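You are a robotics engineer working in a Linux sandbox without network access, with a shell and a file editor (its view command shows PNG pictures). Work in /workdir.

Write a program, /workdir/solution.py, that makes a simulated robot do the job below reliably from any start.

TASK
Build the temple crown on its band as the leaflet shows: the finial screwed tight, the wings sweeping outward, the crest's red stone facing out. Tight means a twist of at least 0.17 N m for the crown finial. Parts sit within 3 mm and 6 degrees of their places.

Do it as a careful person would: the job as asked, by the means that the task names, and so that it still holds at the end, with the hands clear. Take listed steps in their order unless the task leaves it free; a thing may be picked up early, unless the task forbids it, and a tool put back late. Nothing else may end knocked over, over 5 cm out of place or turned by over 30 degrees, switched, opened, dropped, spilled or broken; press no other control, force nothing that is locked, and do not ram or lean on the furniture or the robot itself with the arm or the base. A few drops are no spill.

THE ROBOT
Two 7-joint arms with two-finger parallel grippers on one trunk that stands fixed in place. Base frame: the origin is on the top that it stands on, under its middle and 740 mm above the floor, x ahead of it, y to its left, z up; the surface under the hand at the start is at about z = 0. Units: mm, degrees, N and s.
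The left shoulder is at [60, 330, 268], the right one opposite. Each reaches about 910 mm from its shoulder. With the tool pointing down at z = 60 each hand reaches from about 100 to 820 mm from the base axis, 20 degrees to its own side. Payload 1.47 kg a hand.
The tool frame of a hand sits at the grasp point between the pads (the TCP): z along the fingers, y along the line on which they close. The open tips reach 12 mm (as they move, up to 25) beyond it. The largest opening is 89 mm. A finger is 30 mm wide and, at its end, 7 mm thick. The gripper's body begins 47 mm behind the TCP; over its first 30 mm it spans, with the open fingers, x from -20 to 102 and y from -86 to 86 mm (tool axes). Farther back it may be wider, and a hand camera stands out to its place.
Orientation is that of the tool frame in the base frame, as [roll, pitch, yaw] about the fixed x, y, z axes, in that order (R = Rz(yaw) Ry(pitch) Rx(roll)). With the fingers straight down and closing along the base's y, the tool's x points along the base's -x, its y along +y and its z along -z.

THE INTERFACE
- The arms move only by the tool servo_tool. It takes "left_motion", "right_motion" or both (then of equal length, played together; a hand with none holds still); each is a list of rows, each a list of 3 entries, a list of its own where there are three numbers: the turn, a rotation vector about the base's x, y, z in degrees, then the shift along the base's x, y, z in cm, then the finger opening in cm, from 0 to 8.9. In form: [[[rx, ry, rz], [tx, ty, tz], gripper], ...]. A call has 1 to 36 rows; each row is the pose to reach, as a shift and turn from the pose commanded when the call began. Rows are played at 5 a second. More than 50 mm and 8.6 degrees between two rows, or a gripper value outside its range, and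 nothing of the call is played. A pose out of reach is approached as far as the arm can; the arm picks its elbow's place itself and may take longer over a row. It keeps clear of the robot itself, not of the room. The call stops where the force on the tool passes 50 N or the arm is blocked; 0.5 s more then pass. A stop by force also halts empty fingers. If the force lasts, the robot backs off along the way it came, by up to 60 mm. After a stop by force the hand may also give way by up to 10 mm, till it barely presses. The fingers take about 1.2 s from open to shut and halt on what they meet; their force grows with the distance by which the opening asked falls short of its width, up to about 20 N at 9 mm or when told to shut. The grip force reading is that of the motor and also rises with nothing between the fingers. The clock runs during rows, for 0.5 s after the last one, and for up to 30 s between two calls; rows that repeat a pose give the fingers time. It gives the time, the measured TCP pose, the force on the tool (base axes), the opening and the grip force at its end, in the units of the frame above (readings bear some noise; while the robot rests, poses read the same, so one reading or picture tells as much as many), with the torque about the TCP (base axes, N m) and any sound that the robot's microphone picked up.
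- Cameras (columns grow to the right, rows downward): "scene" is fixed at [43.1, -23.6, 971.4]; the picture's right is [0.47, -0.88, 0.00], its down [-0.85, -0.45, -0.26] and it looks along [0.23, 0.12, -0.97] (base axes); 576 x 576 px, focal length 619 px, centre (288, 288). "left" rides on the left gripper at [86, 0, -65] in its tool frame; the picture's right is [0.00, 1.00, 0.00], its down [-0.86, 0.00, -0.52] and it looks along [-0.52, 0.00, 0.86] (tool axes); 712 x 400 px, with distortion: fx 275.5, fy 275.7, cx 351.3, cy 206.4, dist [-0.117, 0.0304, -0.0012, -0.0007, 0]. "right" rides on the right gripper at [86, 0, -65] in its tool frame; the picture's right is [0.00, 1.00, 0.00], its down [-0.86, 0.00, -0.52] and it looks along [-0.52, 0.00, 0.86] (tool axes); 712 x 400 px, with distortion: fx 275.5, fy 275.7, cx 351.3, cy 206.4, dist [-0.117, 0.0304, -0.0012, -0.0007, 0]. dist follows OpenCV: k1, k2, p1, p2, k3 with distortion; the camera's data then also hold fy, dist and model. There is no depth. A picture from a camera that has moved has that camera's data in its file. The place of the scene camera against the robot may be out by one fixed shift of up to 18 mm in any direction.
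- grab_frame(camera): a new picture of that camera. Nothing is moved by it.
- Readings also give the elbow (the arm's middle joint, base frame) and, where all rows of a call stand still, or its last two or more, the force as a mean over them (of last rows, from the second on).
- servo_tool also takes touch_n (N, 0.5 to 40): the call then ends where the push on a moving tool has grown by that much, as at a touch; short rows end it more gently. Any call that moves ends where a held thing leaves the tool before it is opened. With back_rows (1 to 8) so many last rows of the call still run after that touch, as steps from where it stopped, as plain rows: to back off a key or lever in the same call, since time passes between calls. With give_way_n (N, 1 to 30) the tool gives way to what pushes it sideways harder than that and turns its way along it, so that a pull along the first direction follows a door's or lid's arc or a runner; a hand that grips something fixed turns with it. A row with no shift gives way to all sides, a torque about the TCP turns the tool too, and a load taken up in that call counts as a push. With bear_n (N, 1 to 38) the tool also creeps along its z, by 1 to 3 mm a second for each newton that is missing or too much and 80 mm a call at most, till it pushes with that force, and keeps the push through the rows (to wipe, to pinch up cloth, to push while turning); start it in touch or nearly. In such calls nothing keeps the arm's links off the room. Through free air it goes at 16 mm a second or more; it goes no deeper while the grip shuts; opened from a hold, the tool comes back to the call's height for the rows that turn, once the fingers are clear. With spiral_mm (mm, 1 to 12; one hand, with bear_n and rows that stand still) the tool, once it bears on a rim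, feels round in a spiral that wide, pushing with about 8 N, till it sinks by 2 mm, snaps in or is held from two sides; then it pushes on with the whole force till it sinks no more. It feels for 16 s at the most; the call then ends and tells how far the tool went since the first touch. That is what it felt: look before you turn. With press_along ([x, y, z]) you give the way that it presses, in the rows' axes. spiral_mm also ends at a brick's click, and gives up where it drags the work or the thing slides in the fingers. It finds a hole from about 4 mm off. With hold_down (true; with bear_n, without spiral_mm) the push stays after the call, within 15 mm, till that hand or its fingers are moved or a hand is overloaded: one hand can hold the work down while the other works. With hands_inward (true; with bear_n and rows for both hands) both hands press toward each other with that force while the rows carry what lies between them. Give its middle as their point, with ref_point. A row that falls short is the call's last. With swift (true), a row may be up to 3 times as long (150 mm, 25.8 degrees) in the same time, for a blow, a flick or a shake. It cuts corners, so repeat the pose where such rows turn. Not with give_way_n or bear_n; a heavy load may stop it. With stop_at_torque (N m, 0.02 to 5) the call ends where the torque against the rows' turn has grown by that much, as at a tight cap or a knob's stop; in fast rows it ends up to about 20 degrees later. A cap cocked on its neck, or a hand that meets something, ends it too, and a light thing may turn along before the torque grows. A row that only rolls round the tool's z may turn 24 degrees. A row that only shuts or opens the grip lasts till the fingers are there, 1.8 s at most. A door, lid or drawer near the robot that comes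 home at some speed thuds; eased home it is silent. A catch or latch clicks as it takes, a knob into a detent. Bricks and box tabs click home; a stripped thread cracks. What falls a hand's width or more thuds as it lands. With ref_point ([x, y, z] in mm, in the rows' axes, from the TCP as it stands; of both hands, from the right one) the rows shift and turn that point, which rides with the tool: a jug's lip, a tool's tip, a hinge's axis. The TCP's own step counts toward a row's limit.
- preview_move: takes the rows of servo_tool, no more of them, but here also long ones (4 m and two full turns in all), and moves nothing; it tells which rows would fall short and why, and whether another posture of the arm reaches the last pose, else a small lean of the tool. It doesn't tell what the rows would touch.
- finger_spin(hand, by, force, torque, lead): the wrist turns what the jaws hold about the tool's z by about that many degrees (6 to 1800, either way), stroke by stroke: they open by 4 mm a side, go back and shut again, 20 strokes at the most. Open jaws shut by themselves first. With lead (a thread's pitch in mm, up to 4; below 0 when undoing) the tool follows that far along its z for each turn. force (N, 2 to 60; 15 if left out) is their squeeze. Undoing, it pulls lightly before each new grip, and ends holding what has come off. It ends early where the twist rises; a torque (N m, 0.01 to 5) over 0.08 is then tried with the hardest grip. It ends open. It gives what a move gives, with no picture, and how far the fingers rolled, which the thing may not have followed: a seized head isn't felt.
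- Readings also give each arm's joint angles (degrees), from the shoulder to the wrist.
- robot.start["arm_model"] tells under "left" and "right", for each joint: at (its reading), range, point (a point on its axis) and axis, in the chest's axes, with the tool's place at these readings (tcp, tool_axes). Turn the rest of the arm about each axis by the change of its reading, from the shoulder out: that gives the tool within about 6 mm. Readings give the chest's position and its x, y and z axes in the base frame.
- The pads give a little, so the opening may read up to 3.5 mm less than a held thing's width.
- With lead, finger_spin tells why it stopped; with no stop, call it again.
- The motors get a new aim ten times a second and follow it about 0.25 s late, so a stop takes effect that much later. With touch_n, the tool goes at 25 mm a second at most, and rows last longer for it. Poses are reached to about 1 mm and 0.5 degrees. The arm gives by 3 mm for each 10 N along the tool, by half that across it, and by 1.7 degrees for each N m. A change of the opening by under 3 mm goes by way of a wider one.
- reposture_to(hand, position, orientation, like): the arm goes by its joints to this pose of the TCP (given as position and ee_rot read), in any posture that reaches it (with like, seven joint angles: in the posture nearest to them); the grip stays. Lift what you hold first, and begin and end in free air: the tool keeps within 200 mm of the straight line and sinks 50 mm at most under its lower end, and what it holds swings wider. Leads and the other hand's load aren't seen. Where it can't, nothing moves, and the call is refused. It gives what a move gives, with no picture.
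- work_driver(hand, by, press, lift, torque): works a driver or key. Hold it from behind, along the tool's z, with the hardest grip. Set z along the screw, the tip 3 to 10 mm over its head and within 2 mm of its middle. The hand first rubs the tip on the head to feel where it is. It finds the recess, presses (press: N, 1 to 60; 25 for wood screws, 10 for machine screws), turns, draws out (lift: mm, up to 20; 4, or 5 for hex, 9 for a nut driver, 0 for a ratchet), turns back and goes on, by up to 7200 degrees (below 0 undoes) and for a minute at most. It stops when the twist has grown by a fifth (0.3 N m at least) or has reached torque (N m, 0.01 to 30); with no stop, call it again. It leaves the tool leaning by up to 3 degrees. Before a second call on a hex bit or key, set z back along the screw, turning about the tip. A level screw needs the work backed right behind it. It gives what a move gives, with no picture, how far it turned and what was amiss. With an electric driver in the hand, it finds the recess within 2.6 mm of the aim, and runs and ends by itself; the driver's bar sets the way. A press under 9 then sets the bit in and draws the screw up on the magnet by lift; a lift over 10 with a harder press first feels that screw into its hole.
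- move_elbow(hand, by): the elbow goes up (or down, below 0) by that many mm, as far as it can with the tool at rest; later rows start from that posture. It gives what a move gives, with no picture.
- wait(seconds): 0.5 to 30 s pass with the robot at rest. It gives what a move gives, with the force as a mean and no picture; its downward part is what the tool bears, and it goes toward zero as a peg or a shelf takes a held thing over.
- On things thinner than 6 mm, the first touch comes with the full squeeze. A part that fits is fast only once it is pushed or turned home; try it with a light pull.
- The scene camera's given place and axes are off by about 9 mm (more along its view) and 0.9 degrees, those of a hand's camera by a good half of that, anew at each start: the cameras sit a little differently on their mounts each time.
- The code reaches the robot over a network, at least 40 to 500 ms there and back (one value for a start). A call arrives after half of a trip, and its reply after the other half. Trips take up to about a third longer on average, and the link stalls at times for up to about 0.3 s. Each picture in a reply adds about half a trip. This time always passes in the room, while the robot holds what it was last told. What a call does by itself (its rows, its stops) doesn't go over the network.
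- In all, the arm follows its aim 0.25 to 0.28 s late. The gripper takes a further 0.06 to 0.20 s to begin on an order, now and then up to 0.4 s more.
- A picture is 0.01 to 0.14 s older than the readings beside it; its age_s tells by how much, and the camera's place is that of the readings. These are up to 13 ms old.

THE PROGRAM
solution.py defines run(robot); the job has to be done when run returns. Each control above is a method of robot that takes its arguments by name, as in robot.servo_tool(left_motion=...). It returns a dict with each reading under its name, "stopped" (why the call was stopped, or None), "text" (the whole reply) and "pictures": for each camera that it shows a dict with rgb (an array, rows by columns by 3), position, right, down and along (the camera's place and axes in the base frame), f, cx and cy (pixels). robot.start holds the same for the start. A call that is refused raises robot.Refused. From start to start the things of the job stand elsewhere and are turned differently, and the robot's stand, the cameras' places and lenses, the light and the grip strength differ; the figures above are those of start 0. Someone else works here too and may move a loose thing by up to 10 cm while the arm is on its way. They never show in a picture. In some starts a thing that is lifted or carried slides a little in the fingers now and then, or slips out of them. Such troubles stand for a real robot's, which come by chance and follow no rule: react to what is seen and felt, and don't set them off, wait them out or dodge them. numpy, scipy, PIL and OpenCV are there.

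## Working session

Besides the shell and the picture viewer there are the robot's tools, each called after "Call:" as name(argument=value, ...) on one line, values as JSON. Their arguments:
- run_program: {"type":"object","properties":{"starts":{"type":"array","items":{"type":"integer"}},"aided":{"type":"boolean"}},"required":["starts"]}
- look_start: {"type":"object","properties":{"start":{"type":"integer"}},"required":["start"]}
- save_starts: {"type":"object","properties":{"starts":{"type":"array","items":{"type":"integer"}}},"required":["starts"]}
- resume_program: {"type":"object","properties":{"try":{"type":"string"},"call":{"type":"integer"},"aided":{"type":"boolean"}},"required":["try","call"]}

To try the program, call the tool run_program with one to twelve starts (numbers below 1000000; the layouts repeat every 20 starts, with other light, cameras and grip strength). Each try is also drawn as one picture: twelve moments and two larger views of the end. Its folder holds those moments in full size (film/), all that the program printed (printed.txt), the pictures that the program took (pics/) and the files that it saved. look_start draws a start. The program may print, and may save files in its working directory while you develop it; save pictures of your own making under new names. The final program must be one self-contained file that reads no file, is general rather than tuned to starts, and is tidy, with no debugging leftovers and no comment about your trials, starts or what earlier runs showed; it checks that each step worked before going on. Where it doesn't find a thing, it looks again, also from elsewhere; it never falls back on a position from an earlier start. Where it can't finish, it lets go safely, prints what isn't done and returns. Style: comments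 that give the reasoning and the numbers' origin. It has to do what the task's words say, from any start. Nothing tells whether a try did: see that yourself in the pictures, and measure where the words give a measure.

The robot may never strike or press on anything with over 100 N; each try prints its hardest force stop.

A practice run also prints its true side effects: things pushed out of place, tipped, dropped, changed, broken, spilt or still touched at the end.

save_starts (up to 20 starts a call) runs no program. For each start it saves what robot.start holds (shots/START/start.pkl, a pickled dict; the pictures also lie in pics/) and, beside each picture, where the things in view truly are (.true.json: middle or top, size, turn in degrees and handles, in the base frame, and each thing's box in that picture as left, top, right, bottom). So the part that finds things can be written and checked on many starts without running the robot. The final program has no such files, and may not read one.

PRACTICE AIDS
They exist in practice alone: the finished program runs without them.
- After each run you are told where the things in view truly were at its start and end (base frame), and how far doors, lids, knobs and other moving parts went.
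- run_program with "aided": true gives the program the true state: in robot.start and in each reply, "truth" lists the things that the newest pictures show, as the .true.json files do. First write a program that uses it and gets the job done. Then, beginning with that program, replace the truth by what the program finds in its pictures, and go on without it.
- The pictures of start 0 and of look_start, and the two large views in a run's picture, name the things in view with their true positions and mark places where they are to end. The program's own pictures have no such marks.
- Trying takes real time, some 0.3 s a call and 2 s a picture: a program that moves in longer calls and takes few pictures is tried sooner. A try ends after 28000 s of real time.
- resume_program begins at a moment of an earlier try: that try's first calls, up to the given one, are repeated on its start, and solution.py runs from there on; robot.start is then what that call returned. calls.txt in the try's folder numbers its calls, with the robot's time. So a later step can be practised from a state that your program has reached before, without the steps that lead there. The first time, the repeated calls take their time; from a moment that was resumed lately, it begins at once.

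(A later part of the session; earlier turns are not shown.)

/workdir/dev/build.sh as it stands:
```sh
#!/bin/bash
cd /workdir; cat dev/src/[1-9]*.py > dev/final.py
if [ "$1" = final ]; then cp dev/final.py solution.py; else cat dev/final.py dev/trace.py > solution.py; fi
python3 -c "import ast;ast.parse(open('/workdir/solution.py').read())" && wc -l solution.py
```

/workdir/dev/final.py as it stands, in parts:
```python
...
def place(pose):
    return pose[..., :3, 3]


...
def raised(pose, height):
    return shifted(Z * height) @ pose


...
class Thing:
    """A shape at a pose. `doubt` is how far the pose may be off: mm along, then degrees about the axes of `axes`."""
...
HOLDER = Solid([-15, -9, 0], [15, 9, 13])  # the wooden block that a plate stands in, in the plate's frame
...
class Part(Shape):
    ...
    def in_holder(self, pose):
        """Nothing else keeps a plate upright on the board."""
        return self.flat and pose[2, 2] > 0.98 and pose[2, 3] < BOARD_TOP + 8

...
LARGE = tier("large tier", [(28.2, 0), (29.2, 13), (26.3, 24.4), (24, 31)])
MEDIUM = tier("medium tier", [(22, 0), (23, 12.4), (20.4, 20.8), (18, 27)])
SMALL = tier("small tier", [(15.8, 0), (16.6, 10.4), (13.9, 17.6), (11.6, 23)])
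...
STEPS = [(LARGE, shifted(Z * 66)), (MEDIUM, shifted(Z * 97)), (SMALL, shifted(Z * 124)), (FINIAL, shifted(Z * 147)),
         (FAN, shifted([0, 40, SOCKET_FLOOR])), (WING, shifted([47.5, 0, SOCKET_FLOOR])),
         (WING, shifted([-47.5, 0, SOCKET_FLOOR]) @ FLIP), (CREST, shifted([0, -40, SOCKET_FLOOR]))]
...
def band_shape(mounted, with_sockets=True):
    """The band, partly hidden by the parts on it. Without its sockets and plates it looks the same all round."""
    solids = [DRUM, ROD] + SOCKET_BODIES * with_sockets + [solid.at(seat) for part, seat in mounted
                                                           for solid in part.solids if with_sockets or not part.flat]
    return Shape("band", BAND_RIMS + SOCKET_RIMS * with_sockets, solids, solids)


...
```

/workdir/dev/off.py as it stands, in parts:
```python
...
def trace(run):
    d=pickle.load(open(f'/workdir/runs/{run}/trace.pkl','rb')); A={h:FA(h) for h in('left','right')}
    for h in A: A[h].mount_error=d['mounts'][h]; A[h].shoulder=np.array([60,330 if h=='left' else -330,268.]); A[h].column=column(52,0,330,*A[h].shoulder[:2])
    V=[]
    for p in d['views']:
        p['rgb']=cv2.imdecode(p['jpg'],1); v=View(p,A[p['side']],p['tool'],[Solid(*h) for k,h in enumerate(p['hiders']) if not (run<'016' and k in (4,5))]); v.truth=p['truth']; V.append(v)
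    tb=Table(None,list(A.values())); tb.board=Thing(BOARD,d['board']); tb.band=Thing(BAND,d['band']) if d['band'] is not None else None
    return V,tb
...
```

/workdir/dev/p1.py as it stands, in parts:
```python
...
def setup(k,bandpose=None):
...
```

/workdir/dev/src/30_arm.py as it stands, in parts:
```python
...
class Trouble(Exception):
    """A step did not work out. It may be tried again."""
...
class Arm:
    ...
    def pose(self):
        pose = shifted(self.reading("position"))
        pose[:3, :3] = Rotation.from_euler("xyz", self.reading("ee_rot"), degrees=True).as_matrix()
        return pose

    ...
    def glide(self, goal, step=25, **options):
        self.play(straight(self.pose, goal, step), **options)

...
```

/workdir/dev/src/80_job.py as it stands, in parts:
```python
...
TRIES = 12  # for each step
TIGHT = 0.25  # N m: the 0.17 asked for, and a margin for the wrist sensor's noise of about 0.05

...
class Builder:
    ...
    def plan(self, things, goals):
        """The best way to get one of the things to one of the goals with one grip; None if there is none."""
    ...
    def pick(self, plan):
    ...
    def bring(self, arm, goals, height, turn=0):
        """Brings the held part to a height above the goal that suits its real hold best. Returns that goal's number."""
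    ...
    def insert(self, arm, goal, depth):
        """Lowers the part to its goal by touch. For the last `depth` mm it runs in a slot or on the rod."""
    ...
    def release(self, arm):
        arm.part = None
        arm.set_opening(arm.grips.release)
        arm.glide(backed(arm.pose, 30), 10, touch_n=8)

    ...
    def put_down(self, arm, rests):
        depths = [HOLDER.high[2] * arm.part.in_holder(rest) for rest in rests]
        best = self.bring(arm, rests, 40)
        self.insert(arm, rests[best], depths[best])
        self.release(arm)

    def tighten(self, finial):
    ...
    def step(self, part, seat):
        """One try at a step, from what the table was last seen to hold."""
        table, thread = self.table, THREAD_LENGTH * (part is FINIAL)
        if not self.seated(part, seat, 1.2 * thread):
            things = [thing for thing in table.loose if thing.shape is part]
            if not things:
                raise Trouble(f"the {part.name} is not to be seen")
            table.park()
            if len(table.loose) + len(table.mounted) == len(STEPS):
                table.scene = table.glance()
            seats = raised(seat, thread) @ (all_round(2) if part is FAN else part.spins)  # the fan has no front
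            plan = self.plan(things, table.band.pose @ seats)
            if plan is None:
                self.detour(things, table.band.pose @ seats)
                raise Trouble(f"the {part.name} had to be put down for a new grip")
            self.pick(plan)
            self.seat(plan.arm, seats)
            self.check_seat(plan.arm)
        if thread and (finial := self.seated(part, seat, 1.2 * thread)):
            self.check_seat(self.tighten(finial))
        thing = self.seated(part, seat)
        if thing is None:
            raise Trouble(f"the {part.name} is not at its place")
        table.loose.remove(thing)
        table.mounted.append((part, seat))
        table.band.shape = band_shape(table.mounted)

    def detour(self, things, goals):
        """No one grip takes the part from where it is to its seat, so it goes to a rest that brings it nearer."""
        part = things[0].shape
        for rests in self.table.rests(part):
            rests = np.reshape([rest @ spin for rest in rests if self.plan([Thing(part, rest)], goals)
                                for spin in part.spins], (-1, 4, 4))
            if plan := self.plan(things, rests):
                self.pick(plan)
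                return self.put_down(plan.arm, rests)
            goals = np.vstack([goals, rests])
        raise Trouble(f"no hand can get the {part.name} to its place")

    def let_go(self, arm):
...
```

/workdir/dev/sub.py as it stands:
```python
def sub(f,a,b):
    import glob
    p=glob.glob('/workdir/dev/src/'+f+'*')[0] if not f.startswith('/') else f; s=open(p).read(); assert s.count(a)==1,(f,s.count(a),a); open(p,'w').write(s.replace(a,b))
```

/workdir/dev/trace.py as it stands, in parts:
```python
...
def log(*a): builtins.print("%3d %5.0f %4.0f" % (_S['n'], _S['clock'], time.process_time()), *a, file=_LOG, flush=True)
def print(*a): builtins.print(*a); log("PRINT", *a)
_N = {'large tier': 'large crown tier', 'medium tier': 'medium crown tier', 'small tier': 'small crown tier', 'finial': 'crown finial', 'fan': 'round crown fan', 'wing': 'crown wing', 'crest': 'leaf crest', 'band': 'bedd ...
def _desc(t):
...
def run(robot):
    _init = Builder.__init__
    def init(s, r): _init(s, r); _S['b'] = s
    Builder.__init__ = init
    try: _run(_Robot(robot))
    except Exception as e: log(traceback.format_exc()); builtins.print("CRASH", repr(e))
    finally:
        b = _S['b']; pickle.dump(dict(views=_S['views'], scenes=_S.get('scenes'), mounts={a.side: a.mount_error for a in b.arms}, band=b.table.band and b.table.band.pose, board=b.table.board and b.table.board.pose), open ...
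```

View /workdir/view/a.png

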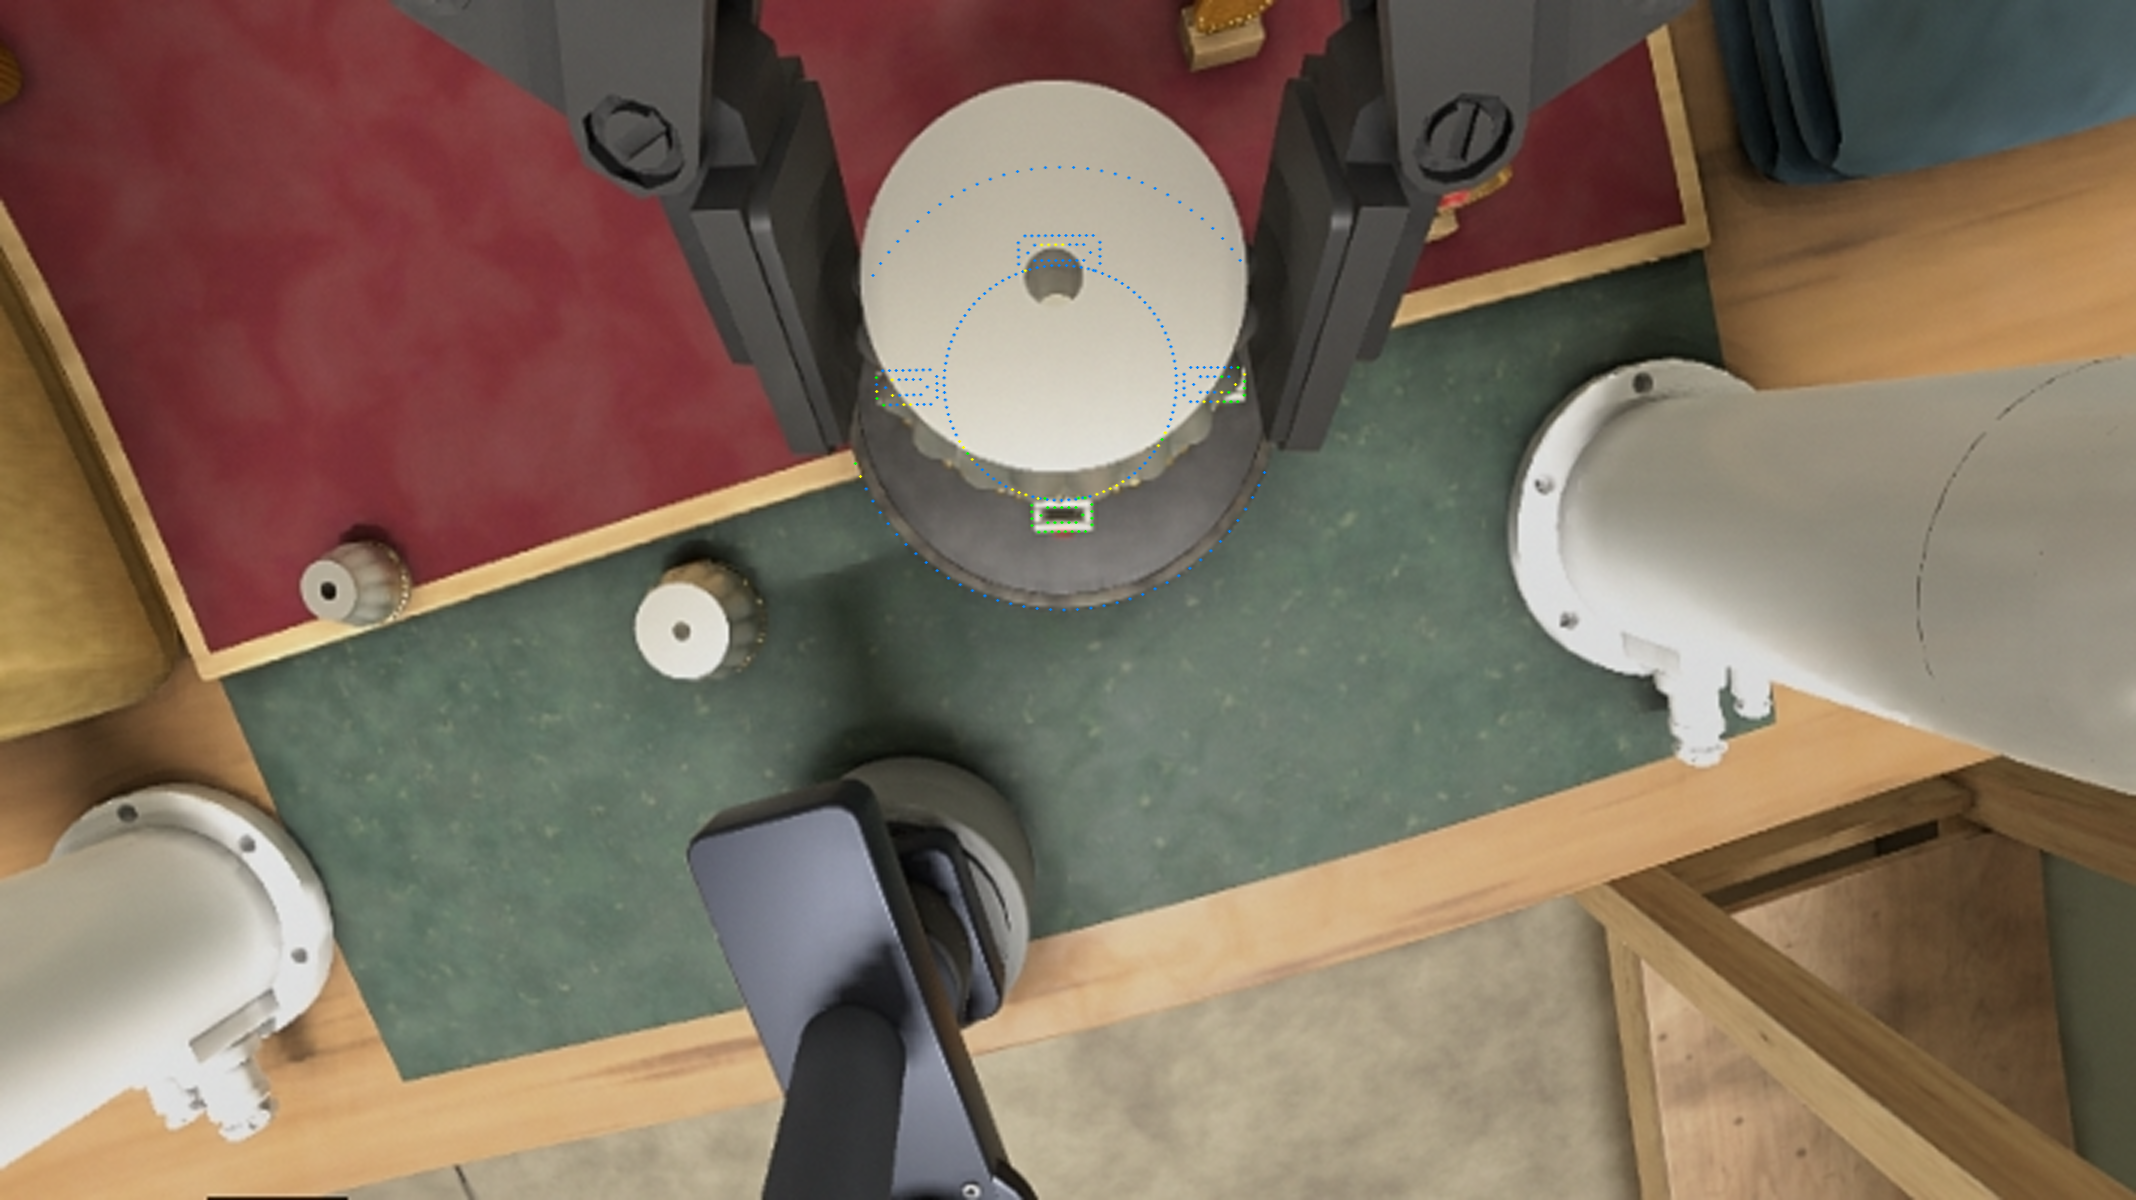

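```bash
cd /workdir && cat > /tmp/e2.py <<'EOF'
exec(open('/workdir/dev/sub.py').read())
sub('80', '''        depths = [HOLDER.high[2] * arm.part.in_holder(rest) for rest in rests]
        best = self.bring(arm, rests, 40)
        self.insert(arm, rests[best], depths[best])
        self.release(arm)
''', '''        rest = rests[self.bring(arm, rests, 40)]
        if arm.part.in_holder(rest):
            self.insert(arm, rest, HOLDER.high[2])
        else:
            arm.glide(raised(arm.pose, -45 - FINGER_ROOM), 4, touch_n=4)
        self.release(arm)
''')
sub('80', '''        for rests in self.table.rests(part):
            rests = np.reshape([rest @ spin for rest in rests if self.plan([Thing(part, rest)], goals)
                                for spin in part.spins], (-1, 4, 4))
            if plan := self.plan(things, rests):
                self.pick(plan)
                return self.put_down(plan.arm, rests)
            goals = np.vstack([goals, rests])
        raise Trouble(f"no hand can get the {part.name} to its place")
''', '''        for rests, room in zip(self.table.rests(part), (0, FINGER_ROOM)):
            rests = np.reshape([raised(rest, room) @ spin for rest in rests if self.plan([Thing(part, rest)], goals)
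                                for spin in part.spins], (-1, 4, 4))
            if plan := self.plan(things, rests):
                self.pick(plan)
                return self.put_down(plan.arm, rests)
            goals = np.vstack([goals, rests])
        for arm in self.arms:
            arm.missed.clear()
        raise Trouble(f"no hand can get the {part.name} to its place")
''')
sub('80', '''TIGHT = 0.25''', '''FINGER_ROOM = 6  # a part is laid down even if the fingers touch while it is still this high
TIGHT = 0.25''')
sub('80', '''        table.band.shape = band_shape(table.mounted)

''', '''        table.band.shape = band_shape(table.mounted)
        for arm in self.arms:
            arm.missed.clear()

''')
sub('/workdir/dev/trace.py', '''def print(*a): builtins.print(*a); log("PRINT", *a)
''', '''class _Cap(BaseException): pass
_T = collections.Counter()
def print(*a):
    builtins.print(*a); log("PRINT", *a); _T[str(a)] += 1
    if _T[str(a)] >= (2 if 'no hand can' in str(a) else 5) or _S['n'] > 1500: raise _Cap()
''')
sub('/workdir/dev/trace.py', '''    except Exception as e: log(traceback''', '''    except _Cap: builtins.print('DEV CAP')
    except Exception as e: log(traceback''')
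EOF
python3 /tmp/e2.py && dev/build.sh && cat > dev/u0.py <<'EOF'
exec(open('/workdir/dev/p1.py').read())
b=setup(0); tb=b.table
tb.loose=[t for t in tb.loose if t.shape not in (LARGE,MEDIUM)]; tb.mounted=STEPS[:2]; tb.band.shape=band_shape(tb.mounted)
t=[t for t in tb.loose if t.shape is SMALL][0]; print(t.pose); G=goals(tb,*STEPS[2])
def show(p):
    T=p.thing.pose@p.spin@p.grip; print('plan',p.arm.side,p.score,'tool',place(T),'z',T[:3,2],'x',T[:3,0],'grip',place(p.grip),p.grip[:3,2])
b.pick=show; b.put_down=lambda arm,r: print('rests',len(r),np.unique(r[:,:3,2:].round(2).reshape(len(r),-1),axis=0))
t0=time.time(); print(b.plan([t],G)); b.detour([t],G); print(time.time()-t0)
EOF
python3 dev/u0.py; (python3 dev/p1.py 0 > /tmp/p0.txt &  python3 dev/p1.py 1 > /tmp/p1.txt; wait; sort -n /tmp/p0.txt /tmp/p1.txt)
```

```text
1729 solution.py
[[ -1.    0.   -0.  109. ]
 [  0.    1.    0.  -74. ]
 [  0.    0.   -1.   23.5]
 [  0.    0.    0.    1. ]]
None
plan left 19.70971546948866 tool [116.48 -69.68  26.88] z [-0.66 -0.38 -0.64] x [-0.56 -0.32  0.77] grip [ 8.64  0.   -3.38] [-0.77 -0.    0.64]
rests 216 [[ -0.68 247.85  -0.68 257.85  -0.26  39.68]
 [ -0.   240.    -0.97 261.11  -0.26  39.68]
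 [  0.   400.     0.97 -61.11  -0.26  39.68]
 [  0.68 232.15  -0.68 257.85  -0.26  39.68]
 [  0.68 232.15   0.68 242.15  -0.26  39.68]
 [  0.68 392.15  -0.68 -42.15  -0.26  39.68]
 [  0.68 392.15   0.68 -57.85  -0.26  39.68]
 [  0.97 228.89   0.   250.    -0.26  39.68]
 [  0.97 388.89   0.   -50.    -0.26  39.68]]
72.8841609954834
 0  | r w58 t+40 20 3s | l w46 t-50 15 1s | NONE small tier | l w24 t+0 24 2s | l w82 t+0 23 6s | r w4 t-10 22 4s | r w4 t+50 20 2s | r w4 t-30 19 4s
 1  | l w58 t-40 19 2s | l w46 t+0 23 2s | r w33 t-15 20 2s | l w24 t-15 23 2s | r w82 t+0 23 5s | r w4 t+40 19 4s | r w4 t-40 19 3s | r w4 t-40 18 4s
 2  | l w58 t+40 20 2s | r w46 t-30 17 1s | l w33 t-30 20 1s | r w24 t+0 24 4s | r w82 t+0 23 3s | r w4 t+50 20 4s | r w4 t+0 19 2s | r w4 t-30 16 3s
 3  | r w58 t+40 20 1s | r w46 t-15 20 1s | r w33 t+0 23 3s | l w24 t+0 24 2s | l w82 t+0 23 4s | r w4 t-10 22 5s | r w4 t+50 20 2s | r w4 t-30 19 3s
 4  | r w58 t+40 18 1s | l w46 t+0 23 2s | l w33 t+0 23 3s | r w24 t+0 24 3s | r w4 t-20 20 5s | r w4 t+0 19 4s | r w4 t+50 20 2s | r w4 t+30 17 2s
 5  | l w58 t+40 20 2s | r w46 t+15 20 3s | r w33 t+0 23 2s | r w24 t+0 23 4s | r w82 t+0 23 4s | r w4 t-30 20 4s | r w4 t+0 18 3s | NONE crest
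 6  | r w58 t+40 19 3s | r w46 t+0 21 1s | r w33 t+0 23 2s | r w24 t-15 22 2s | r w82 t+0 23 3s | r w4 t+40 21 4s | r w4 t+50 20 2s | r w4 t-40 18 4s
 7  | l w58 t+40 20 2s | r w46 t+0 22 1s | l w33 t+0 23 2s | l w24 t-30 19 1s | r w82 t+0 23 2s | r w4 t+0 19 5s | r w4 t-30 20 3s | r w4 t-40 18 3s
 8  | l w58 t+40 20 6s | r w46 t+0 22 2s | l w33 t+0 23 2s | l w24 t+0 24 2s | r w82 t+0 22 5s | r w4 t-10 21 8s | r w4 t+0 17 2s | r w4 t-30 17 4s
 9  | l w58 t+40 20 2s | r w46 t-15 21 1s | l w33 t+0 23 2s | r w24 t+0 23 2s | r w82 t+0 23 4s | r w4 t-10 21 7s | r w4 t+0 17 2s | r w4 t-30 19 3s
10  | r w58 t-40 19 2s | r w46 t+0 23 2s | l w33 t+0 23 5s | r w24 t+0 24 2s | l w82 t+0 23 4s | r w4 t-10 22 6s | r w4 t+0 19 3s | r w4 t-30 19 4s
11  | l w58 t+40 20 3s | r w46 t-15 20 2s | r w33 t-15 20 2s | l w24 t-30 22 1s | r w82 t+0 23 3s | r w4 t+0 15 5s | r w4 t-30 20 3s | NONE crest
12  | l w58 t+40 20 2s | l w46 t-15 21 1s | l w33 t+0 23 3s | l w24 t+0 24 2s | r w4 t-20 20 4s | r w4 t-30 20 4s | r w4 t+0 18 2s | r w4 t+30 16 3s
13  | l w58 t+40 20 1s | l w46 t+0 23 3s | r w33 t-15 20 2s | l w24 t+50 17 3s | r w82 t+0 23 5s | r w4 t-10 21 5s | r w4 t+0 17 3s | r w4 t+30 16 3s
14  | l w58 t+40 18 2s | l w46 t+0 23 2s | l w33 t+0 21 2s | r w24 t+0 23 2s | r w82 t+0 23 3s | r w4 t+40 21 4s | r w4 t+0 19 2s | NONE crest
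15  | l w58 t+40 20 2s | l w46 t+0 22 2s | l w33 t-30 18 1s | r w24 t+0 24 2s | r w4 t+20 20 3s | r w4 t+40 18 5s | r w4 t-40 19 3s | NONE crest
16  | l w58 t+40 20 3s | l w46 t+0 23 2s | l w33 t+0 23 2s | r w24 t+0 24 3s | r w82 t+0 23 4s | r w4 t+40 20 6s | r w4 t+50 20 2s | r w4 t-40 18 2s
17  | l w58 t+40 20 2s | r w46 t+0 20 1s | r w33 t-30 20 1s | r w24 t+0 24 3s | r w82 t+0 23 3s | r w4 t-20 21 5s | r w4 t-40 19 4s | r w4 t+40 12 2s
18  | r w58 t+40 20 3s | r w46 t+0 23 2s | l w33 t+0 22 2s | r w24 t-15 21 1s | l w82 t+0 23 3s | r w4 t-10 22 5s | r w4 t+0 19 2s | r w4 t-30 19 3s
19  | l w58 t-40 20 2s | r w46 t+0 23 2s | r w33 t+0 22 2s | r w24 t+0 24 3s | r w82 t+0 22 3s | r w4 t+40 21 5s | r w4 t+50 20 3s | r w4 t-40 14 2s
```

Call:
run_program(starts=[0,11], aided=true)

```text
start 0: the program ran to its end; ended at 2166 s after 1091 calls; force stops 0; side effects: none; picture: runs/024_start0/film.png
truly, at the start (base frame, mm): bedded crown band middle [300.0, 64.0, 85.0], turned 149.0 degrees; large crown tier middle [276.0, 313.0, 28.0], turned 8.0 degrees; medium crown tier middle [148.0, 207.0, 21.0], turned -132.0 degrees; small crown tier middle [109.0, -74.0, 12.0], turned -55.0 degrees; round crown fan middle [355.0, -150.0, 60.0], turned -90.0 degrees; leaf crest middle [195.0, -150.0, 48.0], turned -90.0 degrees; crown wing middle [275.0, -105.0, 46.0], turned -90.0 degrees; crown wing middle [275.0, -205.0, 46.0], turned -90.0 degrees; crown finial middle [423.0, 228.0, 33.0], turned 144.0 degrees; red work board middle [320.0, 50.0, 13.0], turned -90.0 degrees; blue work t-shirt middle [299.0, 490.0, 50.0]; crown leaflet middle [610.0, 56.0, 133.0], turned -89.0 degrees; yellow polishing cloth middle [541.0, 441.0, 20.0];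 washing basket middle [385.0, 494.0, 30.0], turned -90.0 degrees; folded blue t-shirt middle [345.0, -436.0, 29.0], turned -90.0 degrees; pink polishing cloth middle [539.0, 544.0, 27.0]
truly, at the end (base frame, mm): bedded crown band middle [300.0, 64.0, 85.0], turned 149.0 degrees; large crown tier middle [301.0, 65.0, 82.0], turned -90.0 degrees; medium crown tier middle [300.0, 63.0, 111.0], turned 148.0 degrees; small crown tier middle [338.0, 210.0, 27.0], turned 125.0 degrees; round crown fan middle [355.0, -150.0, 60.0], turned -90.0 degrees; leaf crest middle [195.0, -150.0, 48.0], turned -90.0 degrees; crown wing middle [275.0, -105.0, 46.0], turned -90.0 degrees; crown wing middle [275.0, -205.0, 46.0], turned -90.0 degrees; red work board middle [320.0, 50.0, 13.0], turned -90.0 degrees; blue work t-shirt middle [299.0, 490.0, 50.0]; washing basket middle [385.0, 494.0, 30.0], turned -90.0 degrees; crown leaflet middle [610.0, 56.0, 133.0], turned -89.0 degrees; yellow polishing cloth middle [541.0, 441.0, 20.0]; folded blue t-shirt middle [345.0, -436.0, 29.0], turned -90.0 degrees
Trouble: the left arm cannot reach its goal
Trouble: the left arm cannot reach its goal
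Trouble: the small tier had to be put down for a new grip
Trouble: the small tier is not to be seen
Trouble: the small tier is not to be seen
Trouble: the small tier had to be put down for a new grip
Trouble: the small tier had to be put down for a new grip
Trouble: the small tier had to be put down for a new grip
Trouble: the small tier had to be put down for a new grip
DEV CAP

start 11: the program ran to its end; ended at 2618 s after 1516 calls; force stops 0; side effects: none; picture: runs/024_start11/film.png
truly, at the start (base frame, mm): bedded crown band middle [167.0, -112.0, 85.0], turned -105.0 degrees; large crown tier middle [350.0, -127.0, 28.0], turned 7.0 degrees; medium crown tier middle [124.0, 46.0, 14.0], turned -126.0 degrees; small crown tier middle [177.0, 173.0, 24.0], turned -9.0 degrees; round crown fan middle [355.0, -250.0, 60.0], turned -90.0 degrees; leaf crest middle [195.0, -250.0, 48.0], turned -90.0 degrees; crown wing middle [275.0, -205.0, 46.0], turned -90.0 degrees; crown wing middle [275.0, -305.0, 46.0], turned -90.0 degrees; crown finial middle [398.0, 241.0, 33.0], turned -104.0 degrees; red work board middle [320.0, -50.0, 13.0], turned -90.0 degrees; crown leaflet middle [608.0, -37.0, 133.0], turned -88.0 degrees; folded blue t-shirt middle [346.0, -536.0, 29.0], turned -89.0 degrees; folded blue t-shirt middle [359.0, -534.0, 9.0], turned -91.0 degrees
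truly, at the end (base frame, mm): bedded crown band middle [167.0, -112.0, 85.0], turned -105.0 degrees; large crown tier middle [167.0, -112.0, 81.0], turned 47.0 degrees; medium crown tier middle [167.0, -112.0, 110.0], turned -119.0 degrees; small crown tier middle [167.0, -111.0, 135.0], turned 105.0 degrees; round crown fan middle [206.0, -122.0, 94.0], turned -105.0 degrees; leaf crest middle [195.0, -250.0, 48.0], turned -90.0 degrees; crown wing middle [154.0, -162.0, 80.0], turned -105.0 degrees; crown wing middle [239.0, 70.0, 14.0], turned 59.0 degrees; crown finial middle [167.0, -112.0, 168.0], turned -55.0 degrees; stamped ingot middle [355.0, 870.0, 8.0], turned -80.0 degrees; purple coin case middle [275.0, 940.0, 8.0], turned -95.0 degrees; wooden cloth tray middle [355.0, 595.0, 10.0], turned 0.0 degrees; folded blue t-shirt middle [346.0, -536.0, 29.0], turned -89.0 degrees; folded blue t-shirt middle [359.0, -534.0, 9.0], turned -91.0 degrees; round gilt casket middle [435.0, 940.0, 10.0], turned -90.0 degrees; red gift box inner wall middle [375.0, 1032.0, 2.0], turned to -0.0 degrees (shut 90.0, open 0.0)
truly, parts that move: red gift box inner wall turns from 90 (shut) to 0 (open) degrees: -0 at the start, -0 to -0 on the way, -0 at the end; red gift box wall top turns from 90 (shut) to 0 (open) degrees: -0 at the start, -0 to -0 on the way, -0 at the end; red gift box left front ear turns from 90 (shut) to 0 (open) degrees: -0 at the start, -0 to -0 on the way, -0 at the end
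Trouble: the large tier is no longer where it was
Trouble: the fan is not at its place
Trouble: the right arm was stopped on its way: stopped (right hand): the held thing left the tool; the commanded pose is now the measured one
Trouble: the fingers did not close properly on the wing
Trouble: the wing had to be put down for a new grip
Trouble: the wing did not come up with the hand
Trouble: no hand can get the wing to its place
Trouble: the wing is not to be seen
Trouble: the wing is not to be seen
Trouble: the wing is not to be seen
Trouble: the wing is not to be seen
Trouble: the wing is not to be seen
DEV CAP
```

```bash
cd /workdir; W=250 dev/lg 024_start0 | grep -v 'PRINT\|find_parts\|at seat None\|route 2\|no view' | head -120
```

```text
 81   139   16 band [300.  64.  85.] tilt 0 yaw 149 sup 0.84 | err [ 0. -0.  0.] true tilt 0 yaw 149.0 board [320.   50.1  -0. ] 0.89 [array([-1.9,  1.9, -8.9,  0.1,  0.5,  0.1]), array([-3.3, -1.8,  9.1, -0.6,  0.3, -0.3])]
 95   197   62 PLAN large tier right 19.5 w58 grip [-3.   0.  28.3] z [0.64, -0.0, -0.77] x [0.77, 0.0, 0.64] tool [278.4 311.3  40.3] heading 141 [  54.   52.    9.   79.   43.   52. -110.]
100   208   62   hover large tier [276.1 313.1  27.5] tilt 0 yaw -129 sup 0.79 | err [ 0.1  0.1 -0.5] true tilt 0 yaw 8.0
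115   230   62   picked w 58.3 19.6 view 18
126   251   63   held views [19, 20] w 58.3 kept sup 0.64 foot moved [0.1 0.2 0.1] turn [ 0.1 -0.3 -0.1] large tier [331.1 -59.  245.5] tilt 1 yaw 90 sup 0.65 | err [ 0.1 -0.   0.5] true tilt 0 yaw -43.0
140   275   63     servo_tool right {'touch_n': 7} [297.8  61.9  94.5] w 58.3 F [0.7, -0.2, 0.2] | stopped in row 22 (right hand): the force on the tool changed by as much as was asked; the commanded pose now lies on the row's line, as far along as t
140   275   63   inserted off [0.6 0.4 0.4] F [ 0.7 -0.2  0.2] [-42. -32.  97. 156. -38. -28.  65.]
158   303   64   at seat ('large tier [300.6  64.4  81.7] tilt 0 yaw 149 sup 0.70 | err [-0.4 -0.6 -0.3] true tilt 0 yaw -90.0', 'off', array([-0.2, -0.6,  0.2]))
162   310   65 PLAN medium tier left 15.5 w46 grip [ 4.3  0.  29.9] z [-0.64, -0.0, -0.77] x [0.77, 0.0, -0.64] tool [143.2 203.3  37.3] heading -47 [ 71. -10.   1. 166. -13.  57.  30.]
167   320   65   hover medium tier [147.6 206.8  21.5] tilt 24 yaw -180 sup 0.85 | err [-0.4 -0.2  0.5] true tilt 24 yaw -132.0
185   346   65   picked w 46.1 19.3 view 25
197   369   66   held views [26, 27] w 46.1 kept sup 0.55 foot moved [ 0. -0.  0.] turn [ 0.   0.1 -0. ] medium tier [329.8  59.3 243.5] tilt 0 yaw 90 sup 0.57 | err [-0.2  0.3  0.5] true tilt 0 yaw 15.0
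206   387   66     servo_tool left {'touch_n': 7} [297.6  60.4 127.5] w 46.1 F [-0.9, 0.5, -0.1] | stopped in row 15 (left hand): the force on the tool changed by as much as was asked; the commanded pose now lies on the row's line, as far along as th
206   387   66   inserted off [ 0.6 -0.4  0.2] F [-0.9  0.5 -0.1] [ 66.   0.   3. 139. -40.  66. -42.]
224   414   67   at seat ('medium tier [300.5  63.5 110.8] tilt 0 yaw 149 sup 0.77 | err [ 0.5  0.5 -0.2] true tilt 0 yaw 148.0', 'off', array([-0.6,  0.1,  0.3]))
228   422   67 PLAN none small tier
228   422   70 PLAN none small tier
228   422  109 PLAN small tier left 17.7 w33 grip [-0.6  0.  -5.8] z [0.34, -0.0, 0.94] x [-0.94, 0.0, 0.34] tool [108.7 -74.2  28.8] heading -15 [ 74.  16.   2. 133.  24.  44.  41.]
233   463  110   hover small tier [108.4 -73.9  11.5] tilt 180 yaw -75 sup 0.66 | err [-0.6  0.1 -0.5] true tilt 180 yaw -55.0
246   481  110   picked w 32.6 19.7 view 32
257   506  110   held views [33, 34] w 32.6 kept sup 0.51 foot moved [ 0.3  0.1 -0.4] turn [ 0.1  0.4 -0. ] small tier [329.8  67.4 253.6] tilt 104 yaw 90 sup 0.45 | err [-0.2  0.4 -0.4] true tilt 105 yaw -163.0
259   511  111     REFUSED reposture_to it found no way there; nothing moved {'hand': array('left', dtype='<U4'), 'position': array([228.5, 238.6, 281.5]), 'orientation': array([-179.8,  -54.5,   45.2]), 'like': array([ 83.3, -46.2,   2.9, 156. , -38
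259   511  111 TROUBLE in travel the left arm cannot reach its goal
260   512  111     route 0 left [143.4 148.6 285.4] [329.9  -0.1 428.7] [ 51. -43.  -0. 142.  11.  97.  14.] [  83.   42.  -21.  112. -109.  158.   86.]
260   512  111 TROUBLE in travel the left arm cannot reach its goal
270   534  112   held views [35, 36] w 32.6 kept sup 0.52 foot moved [-0.   0.   0.1] turn [ 0.  -0.6 -0. ] small tier [329.4  67.4 252.9] tilt 105 yaw 90 sup 0.43 | err [-0.6  0.4 -0.1] true tilt 105 yaw -163.0
274   542  112     servo_tool left {'touch_n': 4} [400.3 -32.9  38.6] w 32.6 F [-0.3, 0.3, 0.9] | stopped in row 11 (left hand): the force on the tool changed by as much as was asked; the commanded pose now lies on the row's line, as far along as the
336   654  120   changed spots [array([404.3, -54.6,  22. ]), array([113.7, -76.3,  22. ])]
356   688  125   tumbled [48, 49, 50, 51] small tier [399.7 -51.1  27.9] tilt 111 yaw 99 sup 0.53 | err [ 0.7 -0.1  0.9] true tilt 114 yaw -147.0
360   698  125 PLAN none small tier
360   698  127 PLAN none small tier
360   698  172 PLAN small tier left 21.3 w33 grip [13.8  0.   1.8] z [-0.64, -0.0, 0.77] x [-0.77, 0.0, -0.64] tool [399.4 -47.   44.3] heading 94 [ 41.  19.   7. 132.  68.  17.  78.]
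365   739  172   hover small tier [400.1 -50.9  27.9] tilt 111 yaw 95 sup 0.58 | err [1.1 0.1 0.9] true tilt 114 yaw -147.0
384   765  172   picked w 31.4 19.8 view 52
395   787  173   held views [53, 54] w 31.4 kept sup 0.49 foot moved [-0.5  0.1  0.3] turn [0.3 2.9 0.2] small tier [330.7  68.6 251.1] tilt 108 yaw -90 sup 0.55 | err [-0.3 -0.4  1.1] true tilt 106 yaw -155.0
399   797  173     servo_tool left {'touch_n': 4} [347.3 210.1  45. ] w 31.4 F [0.2, -0.5, 0.5] | stopped in row 13 (left hand): the force on the tool changed by as much as was asked; the commanded pose now lies on the row's line, as far along as the
401   800  173 TROUBLE in step the small tier had to be put down for a new grip
460   908  181   changed spots [array([343. , 208.7,  22. ]), array([404.4, -54.8,  22. ])]
480   938  186   tumbled [66, 67, 68, 69] small tier [339.7 210.7  29.5] tilt 120 yaw -22 sup 0.41 | err [1.7 0.7 2.5] true tilt 114 yaw 125.0
502   980  190   tumbled [70, 71, 72, 73] small tier [429.3 -69.7  32.8] tilt 120 yaw -158 sup 0.04 | err [  91.3 -279.7    5.8] true tilt 114 yaw 125.0
505   991  190 TROUBLE in step the small tier is not to be seen
563  1092  199   changed spots [array([342.9, 208.5,  22. ]), array([404.4, -54.9,  22. ])]
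583  1123  204   tumbled [85, 86, 87, 88] small tier [337.6 211.6  28.4] tilt 103 yaw -24 sup 0.38 | err [-0.4  1.6  1.4] true tilt 114 yaw 125.0
605  1164  209   tumbled [89, 90, 91, 92] small tier [428.8 -48.9  32.1] tilt 63 yaw 113 sup 0.03 | err [  90.8 -258.9    5.1] true tilt 114 yaw 125.0
608  1175  209 TROUBLE in step the small tier is not to be seen
665  1274  216   changed spots [array([342.7, 208.3,  22. ]), array([404.3, -54.8,  22. ])]
685  1305  221   tumbled [104, 105, 106, 107] small tier [339.6 210.7  29.3] tilt 117 yaw -0 sup 0.43 | err [1.6 0.7 2.3] true tilt 114 yaw 125.0
688  1315  222 PLAN none small tier
688  1315  225 PLAN none small tier
688  1315  279 PLAN small tier left 21.3 w33 grip [11.9  0.   0.5] z [-0.77, -0.0, 0.64] x [-0.64, 0.0, -0.77] tool [344.  210.7  44.9] heading -0 [ 21.  -1.  -0. 151.   7.  42.  15.]
692  1352  279   hover small tier [340.1 210.6  29.3] tilt 117 yaw 0 sup 0.55 | err [2.1 0.6 2.3] true tilt 114 yaw 125.0
705  1370  279   picked w 31.7 19.8 view 108
716  1391  280   held views [109, 110] w 31.7 kept sup 0.37 foot moved [1.  0.2 3.2] turn [ 0.4 -4.6  0.7] small tier [329.7  67.3 251. ] tilt 100 yaw -90 sup 0.47 | err [-0.3  1.3 -0. ] true tilt 101 yaw -162.0
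720  1404  280     servo_tool left {'touch_n': 4} [393.  -49.8  44.6] w 31.7 F [-0.1, -0.5, 0.5] | stopped in row 13 (left hand): the force on the tool changed by as much as was asked; the commanded pose now lies on the row's line, as far along as th
722  1408  280 TROUBLE in step the small tier had to be put down for a new grip
784  1518  288   changed spots [array([407.5, -53. ,  22. ]), array([342.7, 207.9,  22. ])]
804  1549  293   tumbled [122, 123, 124, 125] small tier [404.3 -49.8  27.9] tilt 111 yaw 177 sup 0.58 | err [0.3 0.2 0.9] true tilt 114 yaw -54.0
808  1560  294 PLAN none small tier
808  1560  297 PLAN none small tier
808  1560  345 PLAN small tier left 21.3 w33 grip [15.1  0.   4.3] z [-0.77, -0.0, 0.64] x [-0.64, 0.0, -0.77] tool [403.  -49.8  44.5] heading -180 [ 56.  20.  -6. 128. -34.  23. -99.]
813  1600  345   hover small tier [404.2 -49.5  27.9] tilt 111 yaw -180 sup 0.67 | err [0.2 0.5 0.9] true tilt 114 yaw -54.0
831  1624  345   picked w 31.6 19.8 view 126
842  1650  346   held views [127, 128] w 31.6 kept sup 0.44 foot moved [0.1 0.1 0.3] turn [0.5 2.9 0.5] small tier [329.2  67.9 250.5] tilt 108 yaw -90 sup 0.51 | err [ 0.2 -0.1  0.5] true tilt 107 yaw -153.0
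846  1660  346     servo_tool left {'touch_n': 4} [344.9 210.6  45.5] w 31.6 F [-0.8, 0.7, 0.6] | stopped in row 13 (left hand): the force on the tool changed by as much as was asked; the commanded pose now lies on the row's line, as far along as the
848  1664  346 TROUBLE in step the small tier had to be put down for a new grip
907  1769  355   changed spots [array([343. , 207.8,  22. ]), array([407.6, -53.1,  22. ])]
927  1801  360   tumbled [140, 141, 142, 143] small tier [339.7 210.8  28.6] tilt 121 yaw 1 sup 0.48 | err [0.7 0.8 1.6] true tilt 114 yaw 126.0
930  1811  362 PLAN none small tier
930  1811  366 PLAN none small tier
930  1811  447 PLAN small tier left 21.3 w33 grip [11.9  0.   0.5] z [-0.77, -0.0, 0.64] x [-0.64, 0.0, -0.77] tool [343.1 210.8  44.5] heading 0 [ 21.  -3.  -0. 154.   6.  37.  17.]
934  1848  447   hover small tier [340.5 210.4  28.6] tilt 121 yaw 1 sup 0.63 | err [1.5 0.4 1.6] true tilt 114 yaw 126.0
947  1867  447   picked w 31.7 19.9 view 144
958  1889  448   held views [145, 146] w 31.7 kept sup 0.41 foot moved [2.5 0.3 2.5] turn [-0.  -6.5 -0. ] small tier [331.9  69.6 250.4] tilt 99 yaw -90 sup 0.51 | err [-0.1  3.6 -0.6] true tilt 98 yaw -167.0
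962  1902  448     servo_tool left {'touch_n': 4} [395.5 -50.2  44.5] w 31.7 F [0.6, -0.3, 0.4] | stopped in row 13 (left hand): the force on the tool changed by as much as was asked; the commanded pose now lies on the row's line, as far along as the
964  1905  448 TROUBLE in step the small tier had to be put down for a new grip
1024  2015  456   changed spots [array([409.1, -53.6,  22. ]), array([343. , 208.3,  22. ])]
1044  2046  461   tumbled [158, 159, 160, 161] small tier [406.  -50.1  27.9] tilt 111 yaw -178 sup 0.58 | err [-0.  -0.1  0.9] true tilt 114 yaw -55.0
1048  2058  462 PLAN none small tier
1048  2058  464 PLAN none small tier
1048  2058  512 PLAN small tier left 21.3 w33 grip [11.9  0.   0.5] z [-0.77, -0.0, 0.64] x [-0.64, 0.0, -0.77] tool [400.  -50.1  43. ] heading 180 [ 56.  20.  -6. 129. -34.  23. -99.]
1053  2098  513   hover small tier [405.8 -50.   27.9] tilt 111 yaw 180 sup 0.65 | err [-0.2  0.   0.9] true tilt 114 yaw -55.0
1073  2126  513   picked w 31.3 19.7 view 162
1084  2152  513   held views [163, 164] w 31.3 kept sup 0.44 foot moved [0.  0.1 0.3] turn [0.1 3.6 0.1] small tier [329.6  68.5 251.8] tilt 108 yaw -89 sup 0.44 | err [-0.4 -0.5  0.8] true tilt 107 yaw -153.0
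1088  2162  514     servo_tool left {'touch_n': 4} [348.6 209.9  42.1] w 31.3 F [0.4, 1.1, 0.6] | stopped in row 13 (left hand): the force on the tool changed by as much as was asked; the commanded pose now lies on the row's line, as far along as the
1090  2166  514 TROUBLE in step the small tier had to be put down for a new grip
1090  2166  515 END
```

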